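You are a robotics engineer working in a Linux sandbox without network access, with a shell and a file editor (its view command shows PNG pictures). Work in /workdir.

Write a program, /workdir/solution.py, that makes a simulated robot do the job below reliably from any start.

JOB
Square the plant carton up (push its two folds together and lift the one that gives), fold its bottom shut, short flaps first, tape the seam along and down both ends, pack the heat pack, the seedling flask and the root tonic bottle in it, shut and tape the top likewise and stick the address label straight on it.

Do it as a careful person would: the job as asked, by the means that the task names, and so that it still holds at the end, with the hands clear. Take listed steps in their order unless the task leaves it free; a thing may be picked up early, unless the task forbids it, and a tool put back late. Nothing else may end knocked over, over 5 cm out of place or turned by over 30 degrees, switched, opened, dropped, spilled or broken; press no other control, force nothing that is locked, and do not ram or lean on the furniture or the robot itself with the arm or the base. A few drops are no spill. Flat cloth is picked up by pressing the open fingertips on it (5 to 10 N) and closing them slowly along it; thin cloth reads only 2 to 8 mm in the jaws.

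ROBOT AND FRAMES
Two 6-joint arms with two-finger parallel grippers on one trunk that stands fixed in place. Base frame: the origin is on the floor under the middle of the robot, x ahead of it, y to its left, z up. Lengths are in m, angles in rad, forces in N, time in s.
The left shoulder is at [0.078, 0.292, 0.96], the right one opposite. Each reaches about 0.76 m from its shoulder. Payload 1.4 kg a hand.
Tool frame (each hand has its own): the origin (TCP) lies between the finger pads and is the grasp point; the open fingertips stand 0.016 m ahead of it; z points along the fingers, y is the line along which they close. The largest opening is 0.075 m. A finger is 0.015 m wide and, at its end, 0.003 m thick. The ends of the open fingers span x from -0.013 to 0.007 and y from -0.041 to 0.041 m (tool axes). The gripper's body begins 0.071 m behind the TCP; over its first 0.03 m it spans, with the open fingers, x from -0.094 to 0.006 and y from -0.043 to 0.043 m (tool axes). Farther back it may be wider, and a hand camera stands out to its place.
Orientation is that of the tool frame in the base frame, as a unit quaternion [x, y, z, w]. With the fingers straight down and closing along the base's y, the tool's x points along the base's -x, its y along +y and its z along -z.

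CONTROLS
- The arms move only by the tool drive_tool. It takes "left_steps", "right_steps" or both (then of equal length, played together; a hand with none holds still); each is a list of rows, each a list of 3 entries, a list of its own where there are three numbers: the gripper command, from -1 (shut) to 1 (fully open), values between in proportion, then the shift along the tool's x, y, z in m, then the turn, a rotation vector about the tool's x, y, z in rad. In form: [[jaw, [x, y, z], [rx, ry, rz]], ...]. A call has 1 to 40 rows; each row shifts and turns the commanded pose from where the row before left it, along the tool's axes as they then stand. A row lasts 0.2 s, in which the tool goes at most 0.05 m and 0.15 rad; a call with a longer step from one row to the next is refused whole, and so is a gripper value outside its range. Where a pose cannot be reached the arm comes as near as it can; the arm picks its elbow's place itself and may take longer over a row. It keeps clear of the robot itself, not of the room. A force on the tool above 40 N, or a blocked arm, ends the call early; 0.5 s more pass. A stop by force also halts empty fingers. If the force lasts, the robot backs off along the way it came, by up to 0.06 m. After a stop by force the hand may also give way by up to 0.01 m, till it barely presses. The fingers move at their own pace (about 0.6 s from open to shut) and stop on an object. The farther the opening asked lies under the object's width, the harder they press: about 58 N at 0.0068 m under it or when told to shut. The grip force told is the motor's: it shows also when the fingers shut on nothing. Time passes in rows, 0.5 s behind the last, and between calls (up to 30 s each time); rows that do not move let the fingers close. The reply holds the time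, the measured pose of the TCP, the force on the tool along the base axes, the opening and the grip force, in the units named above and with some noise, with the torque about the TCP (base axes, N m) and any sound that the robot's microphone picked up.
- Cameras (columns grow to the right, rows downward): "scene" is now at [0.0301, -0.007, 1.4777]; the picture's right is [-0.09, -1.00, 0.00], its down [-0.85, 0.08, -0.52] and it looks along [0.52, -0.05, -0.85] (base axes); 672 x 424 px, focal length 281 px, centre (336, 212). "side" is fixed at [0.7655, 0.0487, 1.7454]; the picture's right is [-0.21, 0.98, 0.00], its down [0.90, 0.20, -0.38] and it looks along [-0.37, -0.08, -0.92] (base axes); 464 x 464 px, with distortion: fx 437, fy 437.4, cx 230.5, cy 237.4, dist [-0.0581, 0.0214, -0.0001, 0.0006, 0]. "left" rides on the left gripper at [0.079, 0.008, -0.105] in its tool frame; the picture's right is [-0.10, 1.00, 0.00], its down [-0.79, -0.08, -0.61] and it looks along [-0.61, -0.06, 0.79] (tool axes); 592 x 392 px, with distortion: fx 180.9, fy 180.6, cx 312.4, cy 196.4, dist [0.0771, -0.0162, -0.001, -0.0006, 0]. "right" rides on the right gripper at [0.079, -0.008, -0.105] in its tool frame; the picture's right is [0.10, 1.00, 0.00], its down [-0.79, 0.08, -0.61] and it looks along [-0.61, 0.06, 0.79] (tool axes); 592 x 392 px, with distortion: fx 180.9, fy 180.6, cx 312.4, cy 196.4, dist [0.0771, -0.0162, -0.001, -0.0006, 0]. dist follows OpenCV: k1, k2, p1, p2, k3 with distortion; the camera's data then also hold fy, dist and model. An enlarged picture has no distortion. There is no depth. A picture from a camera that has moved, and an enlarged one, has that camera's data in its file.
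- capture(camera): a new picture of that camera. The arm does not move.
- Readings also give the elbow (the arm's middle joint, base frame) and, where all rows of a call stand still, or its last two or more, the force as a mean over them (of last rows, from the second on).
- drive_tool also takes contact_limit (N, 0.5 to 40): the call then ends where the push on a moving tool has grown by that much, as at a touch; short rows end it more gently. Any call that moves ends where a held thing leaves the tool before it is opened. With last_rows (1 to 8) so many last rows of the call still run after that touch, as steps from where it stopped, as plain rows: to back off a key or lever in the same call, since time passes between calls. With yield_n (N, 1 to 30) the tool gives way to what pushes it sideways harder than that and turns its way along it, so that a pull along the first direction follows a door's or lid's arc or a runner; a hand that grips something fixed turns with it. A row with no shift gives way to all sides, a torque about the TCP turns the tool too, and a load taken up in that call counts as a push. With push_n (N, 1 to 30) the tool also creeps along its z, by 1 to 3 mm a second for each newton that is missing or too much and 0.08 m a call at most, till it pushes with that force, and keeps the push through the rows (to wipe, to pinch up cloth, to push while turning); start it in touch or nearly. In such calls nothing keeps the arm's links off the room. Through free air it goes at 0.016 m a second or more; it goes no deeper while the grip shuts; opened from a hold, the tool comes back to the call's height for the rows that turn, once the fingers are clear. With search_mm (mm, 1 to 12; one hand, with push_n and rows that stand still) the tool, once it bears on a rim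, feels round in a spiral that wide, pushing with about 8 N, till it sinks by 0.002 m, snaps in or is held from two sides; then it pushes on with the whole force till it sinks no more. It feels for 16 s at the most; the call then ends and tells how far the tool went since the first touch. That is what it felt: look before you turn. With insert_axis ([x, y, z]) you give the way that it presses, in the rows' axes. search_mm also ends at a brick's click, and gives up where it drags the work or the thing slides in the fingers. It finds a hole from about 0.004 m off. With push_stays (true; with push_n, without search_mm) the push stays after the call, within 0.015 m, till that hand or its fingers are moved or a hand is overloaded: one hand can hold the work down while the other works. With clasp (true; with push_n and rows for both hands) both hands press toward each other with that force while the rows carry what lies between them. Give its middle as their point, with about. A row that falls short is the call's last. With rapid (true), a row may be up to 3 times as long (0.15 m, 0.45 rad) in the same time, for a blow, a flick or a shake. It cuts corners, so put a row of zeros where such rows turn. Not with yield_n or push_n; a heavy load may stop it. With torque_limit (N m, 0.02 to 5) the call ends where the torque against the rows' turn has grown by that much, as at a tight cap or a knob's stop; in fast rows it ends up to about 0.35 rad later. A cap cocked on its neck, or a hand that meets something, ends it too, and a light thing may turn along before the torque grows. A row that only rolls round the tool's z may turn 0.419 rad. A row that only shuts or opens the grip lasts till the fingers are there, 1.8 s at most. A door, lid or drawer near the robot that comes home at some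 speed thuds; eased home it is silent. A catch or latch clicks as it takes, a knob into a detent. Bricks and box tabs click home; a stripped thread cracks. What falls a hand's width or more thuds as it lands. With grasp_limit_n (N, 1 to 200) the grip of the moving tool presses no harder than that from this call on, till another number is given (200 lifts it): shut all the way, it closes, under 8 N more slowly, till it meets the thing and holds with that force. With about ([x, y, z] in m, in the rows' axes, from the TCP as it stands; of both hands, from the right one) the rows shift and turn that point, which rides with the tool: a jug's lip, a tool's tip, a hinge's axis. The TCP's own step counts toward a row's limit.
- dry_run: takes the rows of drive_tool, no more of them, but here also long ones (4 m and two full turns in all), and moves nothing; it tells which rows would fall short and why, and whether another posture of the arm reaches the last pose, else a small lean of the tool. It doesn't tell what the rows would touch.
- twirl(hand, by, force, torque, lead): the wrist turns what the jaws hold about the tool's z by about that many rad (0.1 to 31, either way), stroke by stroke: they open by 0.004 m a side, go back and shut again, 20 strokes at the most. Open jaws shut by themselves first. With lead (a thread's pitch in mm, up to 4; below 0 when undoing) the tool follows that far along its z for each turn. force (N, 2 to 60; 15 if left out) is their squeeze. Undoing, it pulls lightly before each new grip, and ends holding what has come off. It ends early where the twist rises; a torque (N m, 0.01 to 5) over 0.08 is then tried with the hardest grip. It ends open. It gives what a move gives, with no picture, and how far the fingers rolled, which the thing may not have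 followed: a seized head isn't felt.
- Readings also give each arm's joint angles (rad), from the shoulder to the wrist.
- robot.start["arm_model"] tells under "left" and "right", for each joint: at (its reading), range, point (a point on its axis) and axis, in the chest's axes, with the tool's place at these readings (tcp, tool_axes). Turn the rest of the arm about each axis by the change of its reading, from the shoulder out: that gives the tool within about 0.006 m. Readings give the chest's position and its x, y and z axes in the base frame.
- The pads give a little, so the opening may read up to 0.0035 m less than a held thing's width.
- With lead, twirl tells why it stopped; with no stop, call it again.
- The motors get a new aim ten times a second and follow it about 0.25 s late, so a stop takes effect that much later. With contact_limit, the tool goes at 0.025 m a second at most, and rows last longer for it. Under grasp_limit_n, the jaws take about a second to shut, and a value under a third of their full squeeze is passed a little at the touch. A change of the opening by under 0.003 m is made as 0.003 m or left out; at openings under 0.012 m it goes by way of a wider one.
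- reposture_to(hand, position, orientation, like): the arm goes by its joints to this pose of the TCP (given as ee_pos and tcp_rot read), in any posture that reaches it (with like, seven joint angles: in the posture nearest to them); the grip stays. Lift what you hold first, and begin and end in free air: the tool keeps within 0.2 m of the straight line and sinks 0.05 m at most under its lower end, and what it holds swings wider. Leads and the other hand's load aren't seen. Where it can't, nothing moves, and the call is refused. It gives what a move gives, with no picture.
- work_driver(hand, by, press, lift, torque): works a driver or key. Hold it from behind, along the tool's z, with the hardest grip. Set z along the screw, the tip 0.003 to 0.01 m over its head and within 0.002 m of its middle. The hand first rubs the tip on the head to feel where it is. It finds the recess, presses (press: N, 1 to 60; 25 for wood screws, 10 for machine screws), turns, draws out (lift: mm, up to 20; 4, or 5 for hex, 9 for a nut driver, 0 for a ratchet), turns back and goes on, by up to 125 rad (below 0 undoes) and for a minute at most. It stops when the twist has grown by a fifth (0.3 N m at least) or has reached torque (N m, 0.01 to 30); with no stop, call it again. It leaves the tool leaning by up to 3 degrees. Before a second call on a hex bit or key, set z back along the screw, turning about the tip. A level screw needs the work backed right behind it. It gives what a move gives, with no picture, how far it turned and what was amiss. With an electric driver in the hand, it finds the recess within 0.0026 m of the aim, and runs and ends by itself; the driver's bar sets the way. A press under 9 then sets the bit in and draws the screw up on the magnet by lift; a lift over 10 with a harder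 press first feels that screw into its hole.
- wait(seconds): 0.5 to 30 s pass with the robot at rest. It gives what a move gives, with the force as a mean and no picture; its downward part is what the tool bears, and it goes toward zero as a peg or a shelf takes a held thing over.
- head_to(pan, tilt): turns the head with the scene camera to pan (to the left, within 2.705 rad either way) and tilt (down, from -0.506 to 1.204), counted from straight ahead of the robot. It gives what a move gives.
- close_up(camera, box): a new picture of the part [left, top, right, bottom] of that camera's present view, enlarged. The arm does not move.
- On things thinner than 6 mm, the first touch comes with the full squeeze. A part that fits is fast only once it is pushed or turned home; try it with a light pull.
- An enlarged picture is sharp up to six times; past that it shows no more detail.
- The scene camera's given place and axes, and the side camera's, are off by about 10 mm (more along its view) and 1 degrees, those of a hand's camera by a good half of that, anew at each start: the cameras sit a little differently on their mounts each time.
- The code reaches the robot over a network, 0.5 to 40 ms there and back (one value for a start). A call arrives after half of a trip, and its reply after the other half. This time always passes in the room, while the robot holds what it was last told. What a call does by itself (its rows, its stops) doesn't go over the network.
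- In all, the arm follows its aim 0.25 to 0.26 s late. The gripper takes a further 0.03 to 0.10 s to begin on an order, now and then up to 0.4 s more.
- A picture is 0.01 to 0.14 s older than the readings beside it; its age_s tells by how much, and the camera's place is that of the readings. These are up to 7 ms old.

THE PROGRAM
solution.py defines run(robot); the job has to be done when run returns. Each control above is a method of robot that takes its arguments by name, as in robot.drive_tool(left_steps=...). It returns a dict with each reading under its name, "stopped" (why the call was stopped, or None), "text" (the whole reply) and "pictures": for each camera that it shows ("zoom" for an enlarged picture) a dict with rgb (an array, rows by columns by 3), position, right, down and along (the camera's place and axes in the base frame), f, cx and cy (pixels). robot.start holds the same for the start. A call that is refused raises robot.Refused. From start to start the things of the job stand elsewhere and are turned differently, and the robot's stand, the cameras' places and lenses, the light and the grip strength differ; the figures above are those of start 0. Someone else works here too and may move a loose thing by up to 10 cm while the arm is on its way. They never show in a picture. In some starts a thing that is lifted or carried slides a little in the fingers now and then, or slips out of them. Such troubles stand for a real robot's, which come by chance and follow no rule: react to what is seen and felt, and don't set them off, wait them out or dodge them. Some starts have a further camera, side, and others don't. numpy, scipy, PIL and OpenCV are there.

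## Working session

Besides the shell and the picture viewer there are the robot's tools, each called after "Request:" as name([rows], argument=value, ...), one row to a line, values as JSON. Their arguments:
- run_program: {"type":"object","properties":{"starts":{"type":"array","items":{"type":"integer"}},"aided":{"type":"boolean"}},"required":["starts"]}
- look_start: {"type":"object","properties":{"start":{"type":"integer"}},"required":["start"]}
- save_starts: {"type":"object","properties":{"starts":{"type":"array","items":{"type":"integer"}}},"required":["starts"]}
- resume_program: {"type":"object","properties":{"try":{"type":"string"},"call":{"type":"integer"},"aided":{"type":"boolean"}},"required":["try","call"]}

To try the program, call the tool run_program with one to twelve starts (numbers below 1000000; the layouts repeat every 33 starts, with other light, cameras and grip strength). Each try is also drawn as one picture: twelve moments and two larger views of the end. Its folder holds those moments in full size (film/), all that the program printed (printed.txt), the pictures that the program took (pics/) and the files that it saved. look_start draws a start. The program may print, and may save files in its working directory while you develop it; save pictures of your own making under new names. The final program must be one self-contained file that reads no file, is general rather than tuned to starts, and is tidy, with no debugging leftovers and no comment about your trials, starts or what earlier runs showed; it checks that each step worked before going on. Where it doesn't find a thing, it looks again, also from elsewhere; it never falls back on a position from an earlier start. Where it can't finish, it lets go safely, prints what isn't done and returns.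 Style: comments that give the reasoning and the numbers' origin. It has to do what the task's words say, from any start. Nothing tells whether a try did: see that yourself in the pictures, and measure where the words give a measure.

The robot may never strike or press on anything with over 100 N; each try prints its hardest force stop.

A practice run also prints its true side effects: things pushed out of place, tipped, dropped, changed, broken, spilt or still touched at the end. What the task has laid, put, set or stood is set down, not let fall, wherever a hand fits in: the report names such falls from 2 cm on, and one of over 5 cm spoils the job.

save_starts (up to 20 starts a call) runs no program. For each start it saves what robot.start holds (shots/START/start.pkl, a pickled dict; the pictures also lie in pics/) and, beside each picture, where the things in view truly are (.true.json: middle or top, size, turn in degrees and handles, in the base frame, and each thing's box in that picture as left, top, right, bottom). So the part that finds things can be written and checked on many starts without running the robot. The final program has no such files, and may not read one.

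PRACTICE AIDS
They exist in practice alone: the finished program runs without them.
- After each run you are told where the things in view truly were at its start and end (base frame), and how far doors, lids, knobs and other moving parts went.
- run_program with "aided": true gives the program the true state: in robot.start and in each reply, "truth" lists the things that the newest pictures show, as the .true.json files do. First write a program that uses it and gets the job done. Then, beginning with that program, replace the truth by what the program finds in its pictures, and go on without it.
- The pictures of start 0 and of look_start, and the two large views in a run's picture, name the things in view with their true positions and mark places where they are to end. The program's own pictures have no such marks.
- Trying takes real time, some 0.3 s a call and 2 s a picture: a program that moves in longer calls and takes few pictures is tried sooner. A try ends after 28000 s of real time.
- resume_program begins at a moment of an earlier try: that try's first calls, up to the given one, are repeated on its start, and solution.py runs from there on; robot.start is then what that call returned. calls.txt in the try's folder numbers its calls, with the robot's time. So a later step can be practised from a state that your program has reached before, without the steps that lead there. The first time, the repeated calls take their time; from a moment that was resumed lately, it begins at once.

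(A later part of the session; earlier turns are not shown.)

View /tmp/a.png

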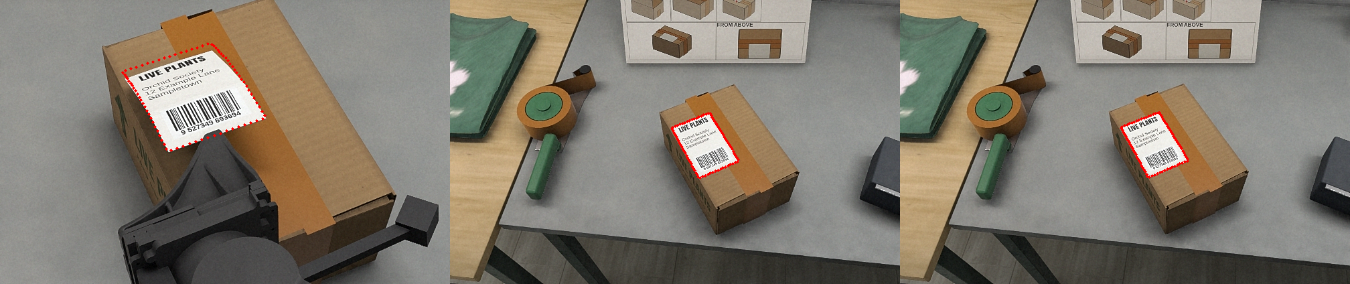

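```bash
cd /workdir; ls; wc -l src/*.py; cat mk
```

```text
__pycache__
dg
ed.py
exp
last
layouts.pkl
lg
mj
mk
mockparts.py
mockrun
mont
pics
runs
shots
solution.py
src
src_old10
src_old11
src_old12
src_old13
src_old14
src_old8
src_old9
start0
tg
tl
tools.py
   145 src/a_kin.py
   247 src/b_rig.py
   212 src/c_see.py
   105 src/d_room.py
    98 src/dev.py
   173 src/e_cal.py
   157 src/f_carton.py
   130 src/f_things.py
   124 src/g_job.py
   127 src/g_look.py
   214 src/h_hold.py
    96 src/h_i_turn.py
   261 src/h_square.py
   117 src/j_fold.py
   286 src/k_tape.py
   206 src/l_pack.py
   147 src/m_label.py
   138 src/x_job.py
    13 src/z_run.py
  2996 total
#!/usr/bin/env python3
# usage: mk exp/file.py [RUN ckpt]  -> dev solution.py (optionally with the state of a checkpoint)
import sys,glob,pickle,os
os.chdir('/workdir')
s=''.join(open(f).read() for f in sorted(glob.glob('src/[a-y]_*.py')))+open('src/dev.py').read()
if len(sys.argv)>2:
    d=glob.glob('runs/%03d_start%s'%(int(sys.argv[2]),sys.argv[4] if len(sys.argv)>4 else '*'))[0];b=open(d+'/ck_%s.pkl'%sys.argv[3],'rb').read()
    s+='_STATE=%r\n'%b; print('resume try',d,'call',pickle.loads(b)[0])
s+=open(sys.argv[1]).read()
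compile(s,'solution.py','exec');open('solution.py','w').write(s)
```

```bash
cd /workdir; cat src/x_job.py src/z_run.py src/dev.py exp/all.py
```

```text
# ------------------------------------------------------------- the whole job

class Job(Labelling):
    def __init__(self, robot):
        self.rig = Rig(robot)
        self.eyes = Eyes(self.rig)
        Room.__init__(self, self.rig)
        self.gun_home, self.free_up_to, self.taped, self.label_is_down = None, math.inf, set(), False

    def prepare(self):
        rig = self.rig
        rig.call("head_to", pan=0.1, tilt=1.0)
        rig.play({arm: arm.arc(PARK[arm.hand]) for arm in rig.arms})
        if not any(calibrate(rig, self.eyes) for _ in range(3)):
            raise Mishap("the cameras cannot be matched to the flat carton")
        self.set_carton(lying(flat_pose(*see_flat(self.eyes)[0]), FLAT_ANGLE))
        self.set_table(*find_table(self.eyes.look()))
        for name in PARTS:
            self.search(name)

    def draw_back(self, arm):
        """Take the push off, let go of the carton and rise clear of it."""
        arm.restart()
        if arm.load not in (None, "label") and arm.opening() < 0.006:
            self.lost(arm)
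        if apart(arm.aim, PARK[arm.hand])[0] < 0.03:
            return
        arm.move(arm.aim)
        if arm.load is None:
            arm.grip(max(arm.jaw, jaw_for(arm.opening() + 0.012)))
            arm.move(lean_in(arm, arm.aim @ pose((0, 0, -0.035))), step=0.012)
        for _ in range(10):
            if min(t.gap(self.balls(arm)) for t in self.things.values()) > 0.02:
                break
            arm.move(lean_in(arm, shifted(arm.aim, 0.025 * UP)))

    def let_go(self):
        """Draw the hands back and put down what the left one holds."""
        for arm in self.rig.arms:
            self.draw_back(arm)
        self.park(self.rig.right)
        if self.rig.left.load == "gun":
            self.lay_gun(*self.taken)
        elif self.rig.left.load:
            self.set_down(self.rig.left.load, *self.taken, 0.06)

    def recover(self):
        self.let_go()
        is_tube = abs(self.carton.T[2, 2]) < 0.5 and not self.taped
        self.look_round(shear=is_tube and self.carton.angle > rad(10))

    def do(self, step, has_worked):
        """Every step starts from what is seen, so after a mishap it can simply be begun again."""
        mishap = None
        for _ in range(7):
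            try:
                if mishap:
                    self.recover()
                if not has_worked():
                    step()
                    self.look_round()
                if has_worked():
                    return
                raise Mishap("it did not work")
            except (Mishap, self.rig.robot.Refused) as error:
                mishap = error
                note("MISHAP", str(error)[:150])
                if DEBUG: DEBUG("mishap")
        raise mishap

    def give_up(self):
        """Leave the place as tidy as may be, with the hands clear."""
        try:
            self.let_go()
            if self.gun_home is not None and not self.gun_is_home():
                self.carry_gun(self.gun_home)
            self.park()
        except (Mishap, self.rig.robot.Refused) as error:
            print("Could not tidy up, as %s." % error)

    def gun_is_ready(self):
        G = self.places["gun"]
        return G[1, 3] > self.bench_edge and self.rig.left.margin(G @ WORK_GRIP) > 0.02

    def gun_is_home(self):
        d, a = apart(self.places["gun"], self.gun_home)
        return d < 0.025 and a < rad(12)

    def make_room(self):
        flat = self.carton.as_flat()
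        y = self.flat_goal(vec(*flat[:2, 3], yaw_of(flat)))[1]
        note("room", y, self.bench_edge - y)
        self.free_up_to = min(y + FLAT_HALF[1] + 0.125, self.bench_edge - 0.16)
        if not self.clear_table(self.free_up_to):
            self.lay_flat_carton()
            if not self.clear_table(self.free_up_to):
                raise Mishap("an item cannot be reached")

    def stand_bottom_up(self):
        if self.carton.angle < rad(80):
            self.square_up()
        self.turn_carton(0, FOLDING_SPOT)

    def tape(self):
        if not self.gun_is_ready():
            self.carry_gun(self.crosswise())
        if self.is_untaped():
            self.bring_carton(TAPING_SPOT, TAPING_HEADING, 0.015, rad(5))
        self.take_gun(WORK_GRIP)
        self.raise_gun()
        self.tape_seam()
        self.lay_gun(*self.taken)

    def closing(self, end, name):
        def folded(flap):
            return self.carton.flaps[end][flap] > rad(40)

        return [("fold the %s's short flaps in" % name, self.fold_short_flaps, lambda: folded(RIGHT)),
                ("crease the %s's far flap" % name, self.crease_far_flap, lambda: folded(FRONT) or folded(BACK)),
                ("crease the %s's near flap" % name, self.crease_near_flap, lambda: folded(FRONT) and folded(BACK)),
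                ("shut and tape the " + name, self.tape, lambda: all((end, stretch) in self.taped for stretch in STRETCHES))]

    def steps(self):
        """What is to be done, how, and the test that it has worked."""
        return [("lay the tape gun ready", lambda: self.carry_gun(self.crosswise()), self.gun_is_ready),
                ("make room", self.make_room, lambda: not self.in_the_way(self.free_up_to)),
                ("square the carton up", self.square_up, lambda: self.carton.angle > rad(86)),
                ("stand it bottom up", self.stand_bottom_up, lambda: self.carton.T[2, 2] < -0.9),
                *self.closing(BOTTOM, "bottom"),
                ("tip it on end", lambda: self.turn_carton(1, TIPPING_SPOT), lambda: self.carton.T[2, 2] > -0.5),
                ("stand it upright", lambda: self.right_carton(self.spot(PACKING_SPOT), PACKING_HEADING), lambda: self.carton.T[2, 2] > 0.9),
                *(("pack the " + name, partial(self.pack, name), lambda name=name: name not in self.places) for name in PACKING),
                *self.closing(TOP, "top"),
                ("put the tape gun back", lambda: self.carry_gun(self.gun_home), self.gun_is_home),
                ("stick the label on", self.stick_label, lambda: self.label_on_carton() is not None),
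                ("press it down", self.press_label, lambda: self.label_is_down)]


def run(robot):
    job = Job(robot)
    steps = job.steps()
    try:
        job.prepare()
        while steps:
            job.do(*steps[0][1:])
            del steps[0]
    except (Mishap, robot.Refused) as error:
        print("Stopped, as %s. Not done: %s." % (error, "; ".join(name for name, _, _ in steps)))
        job.give_up()

import pickle, sys, time as _time
np.set_printoptions(precision=4,suppress=True,linewidth=170)
_LOG=open('log.txt','w')
_REC=[]
_N0=0
_STATE=None
def ncall(): return _N0+len(_REC)
def log(*a):
    print(*a,file=_LOG); _LOG.flush()
_call=Rig.call
def _c(self,name,**args):
    r=_call(self,name,**args)
    _REC.append(dict(n=ncall()+1,name=name,args=args,aim={a.hand:a.aim for a in self.arms},told={a.hand:a.told for a in self.arms},r={k:v for k,v in r.items() if k!='pictures'},last={k:v for k,v in self.reply.items() if k not in('pictures','arm_model','truth','text')},
        pics={c:{a:b for a,b in p.items() if a!='rgb'} for c,p in r['pictures'].items()}))
    if r['stopped'] or 'out of reach' in r['text']:
        log('  !! call',ncall(),name,r['stopped'],[l for l in r['text'].split('\n') if 'reach' in l])
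    return r
Rig.call=_c
def st(tag,*arms,C=None,at=None):
    for a in arms or _W.rig.arms:
        M=a.read();p=apply(M,a.push_at if at is None else at)
        log('[%d]'%ncall(),tag,a.hand[0],'tip',(p if C is None else apply(inv(C),p)).round(4),'m-a',((M[:3,3]-a.aim[:3,3])*1000).round(0),'a%.1f'%math.degrees(apart(M,a.aim)[1]),'F',a.force(),'op %.4f'%a.opening())
def truth(rig,keys=None):
    for r in _REC[::-1]:
        if 'truth' in r['r']: return {t['name']:t for t in r['r']['truth']}
    return {t['name']:t for t in rig.robot.start['truth']}
def tr(rig,tag=''):
    t=truth(rig)
    c=t.get('plant carton',{})
    log('   T',tag,c.get('centre'),c.get('yaw'),c.get('tilt'),{''.join(x[0] for x in k.split()[2:]).replace('bbf','Kb').replace('btf','Kt').replace('fbf','Fb').replace('ftf','Ft').replace('lbf','Lb').replace('ltf','Lt').replace('rbf','Rb').replace('rtf','Rt'):v['now'] for k,v in sorted(t.items()) if 'now' in v and 'plant carton' in k})
def dump():
    pickle.dump(_REC,open('rec.pkl','wb'))
def zoom_at(rig,cam,p,half,name=None):
    if cam not in _W.eyes.wide: _W.eyes.wide[cam]=View(rig.picture(cam))
    v=_W.eyes.wide[cam] if cam=='side' else _W.eyes.lens(cam)
    u=v.project(np.array(p));r=v.f[0]*half/apply(inv(v.T),p)[2];rx=r*v.size[0]/v.size[1]
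    pic=rig.picture(cam,[max(0,u[0]-rx),max(0,u[1]-r),min(v.size[0],u[0]+rx),min(v.size[1],u[1]+r)])
    if name: cv2.imwrite(name+'.png',pic['rgb'][:,:,::-1])
    return pic
def snap(rig,name,p=(0.42,0.03,0.82),half=0.22,cams=('scene','side')):
    ims=[]
    for cam in cams:
        try:
            if cam in HANDS: im=rig.picture(cam)['rgb']
            else: im=zoom_at(rig,cam,p,half)['rgb']
        except Exception as e:
            log('snap',cam,e); continue
        ims.append(cv2.resize(im,(im.shape[1]*424//im.shape[0],424),interpolation=cv2.INTER_AREA))
    im=np.hstack(ims)[:,:,::-1].copy()
    cv2.putText(im,name+' [%d]'%ncall(),(5,18),0,0.6,(0,255,255),2)
    cv2.imwrite('s_%03d_%s.png'%(ncall(),name),im)
def note(*a): log('[%d]'%ncall(),*a)
_FT=find_thing;_NV=[0]
def find_thing(view,name,region,yaws=None):
    r=_FT(view,name,region,yaws)
    if (r[1]<0.75 or view.f[0]<200) and _NV[0]<40:
        _NV[0]+=1;t=truth(_W.rig) if aided(_W) else {}
        pickle.dump((view.__dict__,name,region,r,_W.places.get(name),t),open('v_%03d_%s.pkl'%(ncall(),name[:4]),'wb'))
    return r
class W: pass
import io
class _P(pickle.Pickler):
    def persistent_id(self,o):
        if o is _W.rig.robot: return 'robot'
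        if isinstance(o,type) and globals().get(o.__name__) is o and o.__name__ in _OWN: return 'c:'+o.__name__
        if isinstance(o,np.ndarray) and o.ndim==3 and o.dtype==np.uint8: return 'img'
def _load(b,robot):
    class U(pickle.Unpickler):
        def persistent_load(self,k): return robot if k=='robot' else None if k=='img' else globals()[k[2:]]
    return U(io.BytesIO(b)).load()
def ckpt(w,name):
    reply=w.rig.reply;w.rig.reply={k:v for k,v in reply.items() if k not in('pictures','arm_model','truth','text')}
    f=io.BytesIO();_P(f,4).dump(w.__dict__);w.rig.reply=reply
    pickle.dump((ncall(),f.getvalue()),open('ck_%s.pkl'%name,'wb'))
    log('CKPT',name,ncall())
_OWN=('Carton','Thing','Room','Rig','Arm','Eyes','View','Job')
def run(robot):
    global _N0
    w=Job.__new__(Job) if 'Job' in globals() else W()
    if _STATE:
        _N0,b=pickle.loads(_STATE);w.__dict__.update(_load(b,robot))
        if 'left_ee_pos' in robot.start: w.rig.reply=robot.start
    elif 'Job' in globals(): w.__init__(robot)
    else:
        w.rig=Rig(robot); w.eyes=Eyes(w.rig)
    global _W; _W=w
    try: main(w)
    except Exception:
        import traceback; log(traceback.format_exc()); print('EXC',traceback.format_exc().strip().split(chr(10))[-1][:100])
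    finally: dump()
_NAMES={'heat pack':'heat pack','seedling flask':'flask','root tonic bottle':'bottle','address label':'label','green tape gun':'gun'}
def aided(w): return 'truth' in w.rig.robot.start or any('truth' in r['r'] for r in _REC)
def tt(w):
    if not aided(w): return
    t=truth(w.rig);tr(w.rig)
    log('   I',' '.join('%s %s y%.0f t%.0f;'%(n,np.round(t[k]['handles'][0] if n=='gun' else t[k]['centre'],3).tolist(),t[k]['yaw'],t[k].get('tilt',0)) for k,n in _NAMES.items() if k in t))
Failed=Mishap
def main(w):
    global DEBUG
    DEBUG=lambda tag: (snap(w.rig,tag,(0.46,0.15,0.8),0.3,('scene',)),tt(w)) if tag=='mishap' else tgun(w) if tag=='grip' else tt(w) if tag in('hooked','pinned','bent') else (snap(w.rig,tag,w.rig.left.aim[:3,3],0.1,('scene',)),tt(w)) if tag in('nudge','nudged') else (snap(w.rig,tag,w.rig.right.aim[:3,3],0.1,('scene','right')),tt(w)) if tag=='hover' else None
    if not hasattr(w,'next'):
        w.prepare();w.next=0;tt(w);ckpt(w,'0')
    steps=w.steps()
    while w.next<min(len(steps),LAST):
        log('=====',w.next,steps[w.next][0],'cpu %.0f'%_time.process_time())
        try: w.do(*steps[w.next][1:]);w.next+=1
        finally: snap(w.rig,'step%d'%w.next,(0.46,0.12,0.8),0.27,('scene',));tt(w)
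        ckpt(w,str(w.next))
def tgun(w):
    if not aided(w): return
    t=truth(w.rig).get('green tape gun')
    log('   G',t and {k:t[k] for k in t if k in('centre','handles','yaw','tilt')},'tool',w.rig.left.read()[:3,3])
LAST=99
```

```bash
cd /workdir; grep -n "note(\|DEBUG" src/[a-z]_*.py | cut -c1-190
```

```text
src/e_cal.py:156:    note("calibration", np.round(errors, 1))
src/e_cal.py:170:    note("scene", y, guess + x[:3])
src/g_look.py:24:        note("pick", name, opening, width)
src/g_look.py:60:        note("see", name, camera, T[:2, 3], math.degrees(yaw_of(T)), "share %.2f moved %.4f" % (share, moved))
src/g_look.py:82:        note("search", name, T[:2, 3], [round(share, 2) for _, share in finds])
src/h_hold.py:11:DEBUG = None
src/h_hold.py:85:            note("carton", far, carton.T[:3, 3], math.degrees(carton.angle), [int(f[2]) for f in fits], "fill %.3f off %.4f" % (fill, off))
src/h_hold.py:120:            note("pinch", flap, arm.hand, i, room)
src/h_hold.py:134:        note("pinch", opening, arm.grip(jaw_for(0.0015), 10), self.rig.reply[arm.hand + "_gripper_force"])
src/h_hold.py:159:        note("slide", xy, heading, best[0])
src/h_hold.py:180:        note("push", arm.hand, i, room)
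src/h_hold.py:208:        note("with room", best[0], most, push and push[2].T[:2, 3])
src/h_i_turn.py:56:            note("carry", i, k, room)
src/h_i_turn.py:84:        if DEBUG: DEBUG("clasped")
src/h_i_turn.py:86:        if DEBUG: DEBUG("mid")
src/h_i_turn.py:88:        if DEBUG: DEBUG("turned")
src/h_i_turn.py:91:        note("squeeze", squeeze)
src/h_square.py:70:        note("slide flat", chosen, room)
src/h_square.py:81:        note("behind", behind)
src/h_square.py:95:            note("flat", now, goal)
src/h_square.py:154:        note("at edge", apply(inv(C) @ left.read(), UPPER_EDGE))
src/h_square.py:156:        note("entered", apply(inv(C) @ left.read(), UPPER_EDGE))
src/h_square.py:163:        note("hooked", apply(inv(C) @ left.read(), UPPER_EDGE))
src/h_square.py:164:        if DEBUG: DEBUG("hooked")
src/h_square.py:169:        note("in", apply(inv(C) @ left.read(), UPPER_EDGE))
src/h_square.py:179:        note("pinned depth %.4f z %.4f" % (x + FLAT_HALF[0], z), apart(C, seen))
src/h_square.py:180:        if DEBUG: DEBUG("pinned")
src/h_square.py:188:        note("lift", room, lift)
src/h_square.py:208:        if DEBUG: DEBUG("bent")
src/h_square.py:225:        note("overbend", carton.T[:2, 3], i, k, room)
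src/j_fold.py:32:        if DEBUG: DEBUG("half")
src/j_fold.py:34:        if DEBUG: DEBUG("down")
src/j_fold.py:51:            note("crease", place, best[0])
src/j_fold.py:59:        note("rolled", apart(arm.read(), arm.aim))
src/j_fold.py:66:        if DEBUG: DEBUG("bent")
src/j_fold.py:70:        if DEBUG: DEBUG("back")
src/j_fold.py:114:        if DEBUG: DEBUG("pinched")
src/k_tape.py:84:        note("grip", (inv(G) @ T)[:3, 3] - WORK_GRIP[:3, 3], "roller", apply(WORK_GRIP @ inv(T) @ G, ROLLER) - ROLLER, "share %.2f" % share)
src/k_tape.py:85:        if DEBUG: DEBUG("grip")
src/k_tape.py:97:        note("low way", way is not None)
src/k_tape.py:145:        note("steer", vec(x, z, lean, along, up), at, self.rig.reply.get("heard"))
src/k_tape.py:154:        note("rips", stretch, self.sounds.count("rip"))
src/k_tape.py:179:        note("shut", apply(inv(S) @ arm.read(), FINGER_EDGE))
src/k_tape.py:189:        note("held", apply(inv(self.seam) @ arm.read(), FINGER_EDGE))
src/l_pack.py:89:        if DEBUG: DEBUG("over")
src/l_pack.py:93:        if DEBUG: DEBUG("in")
src/l_pack.py:122:        note("spot", name, best[1][:2, 3], best[2])
src/l_pack.py:163:        note("nudge", arm.hand, I[:2, 3], math.degrees(yaw_of(I)), spot, d, cost(I), cost(pushed(I, spot, d)), math.degrees(yaw_of(pushed(I, spot, d))))
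src/l_pack.py:170:        if DEBUG: DEBUG("nudge")
src/l_pack.py:172:        if DEBUG: DEBUG("nudged")
src/l_pack.py:190:            note("fetch", name, room)
src/m_label.py:72:        note("label plan", best[0], np.degrees(best[1]))
src/m_label.py:97:        note("label", shift[:2, 3], math.degrees(yaw_of(shift)), "share %.2f" % share)
src/m_label.py:112:        if DEBUG: DEBUG("hover")
src/x_job.py:69:                note("MISHAP", str(error)[:150])
src/x_job.py:70:                if DEBUG: DEBUG("mishap")
src/x_job.py:94:        note("room", y, self.bench_edge - y)
```

```bash
cd /workdir; cat src/m_label.py; ./mk exp/all.py 110 18 99
```

```text
# ------------------------------------------------------------------ the label
# It overhangs its feeder by 0.024 m, sticks at a touch, and bends across its length in thirds. The leaflet shows
# it at mid-length of one long flap, which it all but fills.

LABEL_BEND, LABEL_HELD = 0.038, 0.013       # from its free end to the first bend, and to the fingertips
LABEL_DROOP = rad(10)                       # at each bend, when it is held by one end
LABEL_PLACE = pose((0, 0.036, 0))           # in the seam's frame


def end_grip(skew, roll):
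    """The tool in the frame of the label's held third, which lies at its first bend."""
    return tip_pose(vec(LABEL_HELD - LABEL_BEND, 0, 0), pointing(skew, 0, roll), TIP_MIDDLE)


def label_grip(slope, skew, roll):
    """In the label's frame: the tool that holds its end bent up by slope, the fingers askew by skew."""
    return pose((LABEL_BEND - HALF["label"][0], 0, 0), rot(EY, slope)) @ end_grip(skew, roll)


def drooping_outline(B, bends):
    """Points, tangents and inward directions round the label whose held third lies in the frame B."""
    spine = np.cumsum([-LABEL_BEND * EX] + [LABEL_BEND * rot(EY, a) @ EX for a in np.cumsum((0, *bends))], 0)
    ring = apply(B, np.vstack([spine + HALF["label"][1] * EY, spine[::-1] - HALF["label"][1] * EY]))
    return along_edges([(a, b, ring.mean(0) - (a + b) / 2) for a, b in zip(ring, np.roll(ring, 1, 0))], 0.0045)


def fit_label(view, B, droop):
    """How the label has shifted and turned in its plane from the frame B, and the share of its outline that shows."""
    white = colour_maps(view, plan_grid(0.3, 0.65, -0.2, 0.2, TABLE, 0.01))["white"]
    scale = view.f[0] / np.linalg.norm(B[:3, 3] - view.T[:3, 3])
    white = blur(cv2.morphologyEx(white, cv2.MORPH_CLOSE, np.ones((int(0.003 * scale) * 2 + 1,) * 2)), 0.7)     # without its print

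    def made(x):
        return drooping_outline(B @ pose((x[0], x[1], 0), rot(UP, x[2])), x[3:] + droop)

    def fit(x):
        for reach in (0.012, 0.006, 0.003, 0.0015):
            ok, found, normal = find_edges(view, white, *made(x), max(1.5, reach * scale), 0.15)
            x = robust_fit(lambda x: np.sum((view.project(made(x)[0]) - found) * normal, 1)[ok],
                           x, (0.01, 0.01, 0.2, 0.001 + droop, 0.001 + droop), scale=max(0.5, reach * scale / 3))
        return pose((x[0], x[1], 0), rot(UP, x[2])), ok.mean()

    return max((fit(vec(0, 0.02 * turn, turn, 0, 0)) for turn in (0, -0.2, 0.2)), key=lambda fit: fit[1])


def laying_way(skew, roll):
    """In the label's final frame: its far end touches first, and the hand tips up as it sinks, to keep off the carton."""
    steep = math.asin(0.47 / math.cos(skew))
    return [tip_pose(vec(-0.04 - 0.004 * s, 0, z), rot(EY, rad(10) + s * (steep - rad(10))) @ pointing(skew, 0, roll), TIP_MIDDLE)
            for s, z in ((0, 0.06), (0, 0.04), (0.35, 0.025), (0.75, 0.014), (1, 0.011))]


class Labelling(Packing):
    """The right hand takes the label by its free end, lays it on, and presses it down."""

    def label_way(self, slope, skew, roll):
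        """To look from, to come in level with the jaws round the label's end, and to hold it."""
        L, grip = self.places["label"], label_grip(slope, skew, roll)
        level = tip_pose(vec(LABEL_HELD - 0.003 - HALF["label"][0], 0, 0.002), grip[:3, :3], TIP_MIDDLE)
        return [L @ T for T in (shifted(level, (-0.03, 0, 0.025)), shifted(level, (-0.03, 0, 0)), level, grip)]

    def plan_label(self, goal):
        arm, best = self.rig.right, (-1.0, None)
        for hold in [np.radians((slope, skew, roll)) for skew in (0, 15, -15, 30, -30) for slope in (25, 35, 15, 45, 5, 55) for roll in (90, -90)]:
            room = min(*(self.gap(arm, T, ("arm", "label"), 0.03) for T in self.label_way(*hold)),
                       *(self.gap(arm, goal @ T, ("arm", "label", "carton"), 0.0) for T in laying_way(*hold[1:])))
            best = max(best, (min(room, 0.008), hold), key=lambda b: b[0])
            if room >= 0.008:
                break
        note("label plan", best[0], np.degrees(best[1]))
        return best[1]

    def take_label(self, goal):
        arm = self.rig.right
        arm.jaw, arm.push_at = jaw_for(0.03), TIP_MIDDLE
        self.reach_for("label", arm, lambda: self.label_way(*self.plan_label(goal))[::3])
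        self.label_hold = self.plan_label(goal)
        way, back = self.label_way(*self.label_hold), -self.places["label"][:3, 0]
        self.travel(arm, way[0])
        arm.move(way[1])
        arm.settle()
        arm.move(way[2], step=0.008)
        arm.jaw = jaw_for(0.012)
        arm.move(way[3], step=0.005)
        arm.grip(SHUT, 10)
        self.lifted("label")
        arm.load = "label"
        self.held["right"] = placed_balls(inv(label_grip(*self.label_hold)),
                                          np.array([(x, y, -0.3 * (x + 0.02), 0.01) for x in (0, 0.055) for y in (-0.03, 0.03)]))
        arm.move(shifted(way[3], 0.01 * UP + 0.015 * back), shifted(way[3], 0.1 * UP + 0.04 * back), step=0.008)

    def see_label(self, B, droop):
        view = self.eyes.close(corners(B @ pose((LABEL_BEND / 2, 0, 0)), (0.09, 0.08)))
        shift, share = fit_label(view, B, droop)
        note("label", shift[:2, 3], math.degrees(yaw_of(shift)), "share %.2f" % share)
        return shift if share > SEEN else None

    def stick_label(self):
        """A look at the label in the fingers tells how to aim, for it cannot be moved once it has touched."""
        arm, goal = self.rig.right, seam_frame(self.carton) @ LABEL_PLACE
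        if arm.load is None:
            if "label" not in self.places:
                self.search("label")
            self.take_label(goal)
        way, grip = [goal @ T for T in laying_way(*self.label_hold[1:])], end_grip(*self.label_hold[1:])
        self.travel(arm, shifted(way[0], 0.03 * UP))
        self.check_carton()
        arm.move(way[0])
        arm.settle()
        if DEBUG: DEBUG("hover")
        shift = self.see_label(arm.read() @ inv(grip), LABEL_DROOP)
        arm.load, self.held["right"] = None, np.zeros((0, 4))
        if shift is None:
            raise Mishap("the label is not in the jaws")
        way = [T @ inv(grip) @ inv(shift) @ grip for T in way]
        arm.move(way[0])
        arm.settle()
        arm.move(*way[1:], step=0.005)
        arm.grip(jaw_for(0.008))
        back = -goal[:3, 0]
        arm.move(shifted(way[-1], 0.03 * back), step=0.005)
        arm.move_by(0.03 * back + 0.04 * UP)

    def label_on_carton(self):
        """Its frame there, or None."""
        if "label" in self.places or self.rig.right.load:
            return None
        to_bend = pose((LABEL_BEND - HALF["label"][0], 0, 0))
        B = seam_frame(self.carton) @ LABEL_PLACE @ to_bend
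        shift = self.see_label(B, 0.0)
        return None if shift is None else B @ shift @ inv(to_bend)

    def press_label(self):
        """Dab it down all over; a stroke would drag the light carton along."""
        arm, L = self.rig.right, self.label_on_carton()
        if L is None:
            raise Mishap("the label does not show on the carton")
        for opening in (0.0, 0.046):
            arm.jaw, arm.push_at = jaw_for(opening), FINGER_EDGE
            spots = [L @ hold_pose(x, 0, 55) for x in np.linspace(0.048, -0.048, 6)]
            self.travel(arm, shifted(spots[0], 0.025 * UP))
            self.rig.play({arm: [shifted(T, z * UP) for T in spots for z in (0.015, 0.004, 0, 0, 0, 0.004, 0.015)]},
                          {arm: [-force * UP for _ in spots for force in (0, 0, 4, 7, 7, 2, 0)]})
        arm.move_by(0.03 * UP)
        self.label_is_down = True
resume try runs/110_start99 call 748
```

Request:
resume_program(try="runs/110_start99", call=748, aided=true)

```text
start 99: the program ran to its end; ended at 1254 s after 45 calls; force stops 0; side effects: none; picture: runs/111_start99/film.png
truly, at the start (base frame, m): plant carton middle [0.399, 0.044, 0.742], turned -78.0 degrees; heat pack middle [0.641, 0.237, 0.751], turned 24.0 degrees; plant carton inside top [0.351, 0.033, 0.818], turned -78.0 degrees; seedling flask middle [0.361, 0.239, 0.779], turned -95.0 degrees; root tonic bottle middle [0.454, 0.222, 0.781], turned 152.0 degrees; address label middle [0.423, -0.307, 0.815], turned -109.0 degrees; plant carton back bottom flap middle [0.339, -0.122, 0.751], turned to 0.0 degrees (shut 90.0, open 0.0); plant carton front bottom flap middle [0.308, 0.024, 0.742], turned to 0.0 degrees (shut 90.0, open 0.0); plant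 carton back wall middle [0.431, -0.103, 0.751], turned to 178.0 degrees (shut 90.0, open 0.0); plant carton left bottom flap middle [0.304, 0.059, 0.748], turned to 0.0 degrees (shut 90.0, open 0.0); plant carton left wall middle [0.392, 0.078, 0.748], turned to 2.0 degrees (shut 90.0, open 0.0); plant carton left top flap middle [0.48, 0.097, 0.748], turned to 0.0 degrees (shut 90.0, open 0.0); green tape gun middle [0.492, 0.387, 0.769], turned 1.0 degrees; plant carton front top flap middle [0.491, 0.063, 0.742], turned to 0.0 degrees (shut 90.0, open 0.0); plant carton back top flap middle [0.522, -0.083, 0.751], turned to 0.0 degrees (shut 90.0, open 0.0); label feeder middle [0.447, -0.315, 0.777], turned -109.0 degrees
truly, at the end (base frame, m): plant carton middle [0.494, -0.044, 0.797], turned -146.0 degrees; heat pack middle [0.39, 0.001, 0.758], turned -147.0 degrees; seedling flask middle [0.474, -0.001, 0.783], turned 55.0 degrees; root tonic bottle middle [0.442, 0.058, 0.784], turned 122.0 degrees; address label middle [0.437, 0.054, 0.855], turned -57.0 degrees; label feeder middle [0.447, -0.315, 0.777], turned -109.0 degrees; pot deck middle [0.518, -0.595, 0.754], turned -2.0 degrees; green tape gun middle [0.499, 0.387, 0.769], turned 2.0 degrees; parts block middle [0.408, -0.82, 0.748], turned -90.0 degrees
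truly, parts that move: plant carton back bottom flap turns from 90 (shut) to 0 (open) degrees: 0 at the start, 0 to 90.1 on the way, 90 at the end; plant carton front bottom flap turns from 90 (shut) to 0 (open) degrees: 0 at the start, 0 to 90.1 on the way, 90 at the end; plant carton back wall turns from 90 (shut) to 0 (open) degrees: 178 at the start, 87.7 to 178 on the way, 87.7 at the end; plant carton left bottom flap turns from 90 (shut) to 0 (open) degrees: 0 at the start, 0 to 89.8 on the way, 89.7 at the end; plant carton left wall turns from 90 (shut) to 0 (open) degrees: 2 at the start, 2 to 92.2 on the way, 92.2 at the end; plant carton left top flap turns from 90 (shut) to 0 (open) degrees: 0 at the start, 0 to 91.7 on the way, 91.5 at the end; plant carton front top flap turns from 90 (shut) to 0 (open) degrees: 0 at the start, 0 to 90.4 on the way, 90.4 at the end; plant carton back top flap turns from 90 (shut) to 0 (open) degrees: 0 at the start, -1.1 to 90.4 on the way, 90.3 at the end
```

```bash
cd /workdir; cat runs/111_start99/log.txt | cut -c1-170; ls runs/111_start99/ runs/111_start99/pics | head -40
```

```text
===== 18 stick the label on cpu 1
[748] label plan 0.008 [35.  0. 90.]
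[750] see label right [ 0.4045 -0.3035] -19.276913801318162 share 0.99 moved 0.0087
[750] label plan 0.008 [35.  0. 90.]
[761] carton False [0.452  0.0325 0.7973] 91.78520240888857 [18887] fill 0.987 off 0.0039
   T  [0.5, -0.042, 0.797] -150.0 90 {'Kb': 90.0, 'Kt': 90.3, 'bw': 87.8, 'Fb': 90.0, 'Ft': 90.4, 'Lb': 89.7, 'Lt': 91.5, 'lw': 92.2, 'Rt': 94.9, 'rw': 92.2}
   I heat pack [0.4, 0.01, 0.758] y-151 t0; flask [0.484, 0.002, 0.783] y52 t0; bottle [0.455, 0.063, 0.784] y118 t0; label [0.451, 0.061, 0.89] y-61 t26;
[769] label [0.0028 0.0024] -0.6205655576265107 share 0.95
[778] carton False [0.4395 0.0238 0.7973] 91.78520240888857 [32064] fill 0.922 off 0.0232
[779] see gun scene [0.3924 0.3676] 2.6027561168158995 share 0.88 moved 0.0000
[780] label [0.0034 0.    ] 0.08815167347894896 share 1.00
   T  [0.492, -0.046, 0.797] -146.0 90 {}
   I heat pack [0.388, -0.002, 0.758] y-147 t0; flask [0.472, -0.004, 0.783] y56 t0; bottle [0.439, 0.055, 0.784] y122 t0; label [0.434, 0.051, 0.856] y-56 t2; gun [0.406
CKPT 19 781
===== 19 press it down cpu 3
[782] label [0.0034 0.    ] 0.08716633887022035 share 1.00
[791] carton False [0.442  0.0262 0.7973] 91.78520240888857 [30871] fill 0.925 off 0.0038
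[792] see gun scene [0.3923 0.3675] 2.6268342255886155 share 0.89 moved 0.0001
   T  [0.494, -0.044, 0.797] -146.0 90 {}
   I heat pack [0.39, 0.001, 0.758] y-147 t0; flask [0.474, -0.001, 0.783] y55 t0; bottle [0.442, 0.058, 0.784] y122 t0; label [0.437, 0.054, 0.855] y-57 t0; gun [0.406, 
CKPT 20 793
runs/111_start99/:
calls.txt
ck_19.pkl
ck_20.pkl
film
film.png
log.txt
pics
printed.txt
rec.pkl
s_768_hover.png
s_781_step19.png
s_793_step20.png
solution.py
v_750_labe.pkl

runs/111_start99/pics:
810_zoom.json
810_zoom.png
812_right.json
812_right.png
823_zoom.json
823_zoom.png
829_zoom.json
829_zoom.png
830_right.json
830_right.png
831_zoom.json
831_zoom.png
840_zoom.json
840_zoom.png
841_zoom.json
841_zoom.png
842_zoom.json
842_zoom.png
843_zoom.json
843_zoom.png
844_zoom.json
844_zoom.png
854_zoom.json
```

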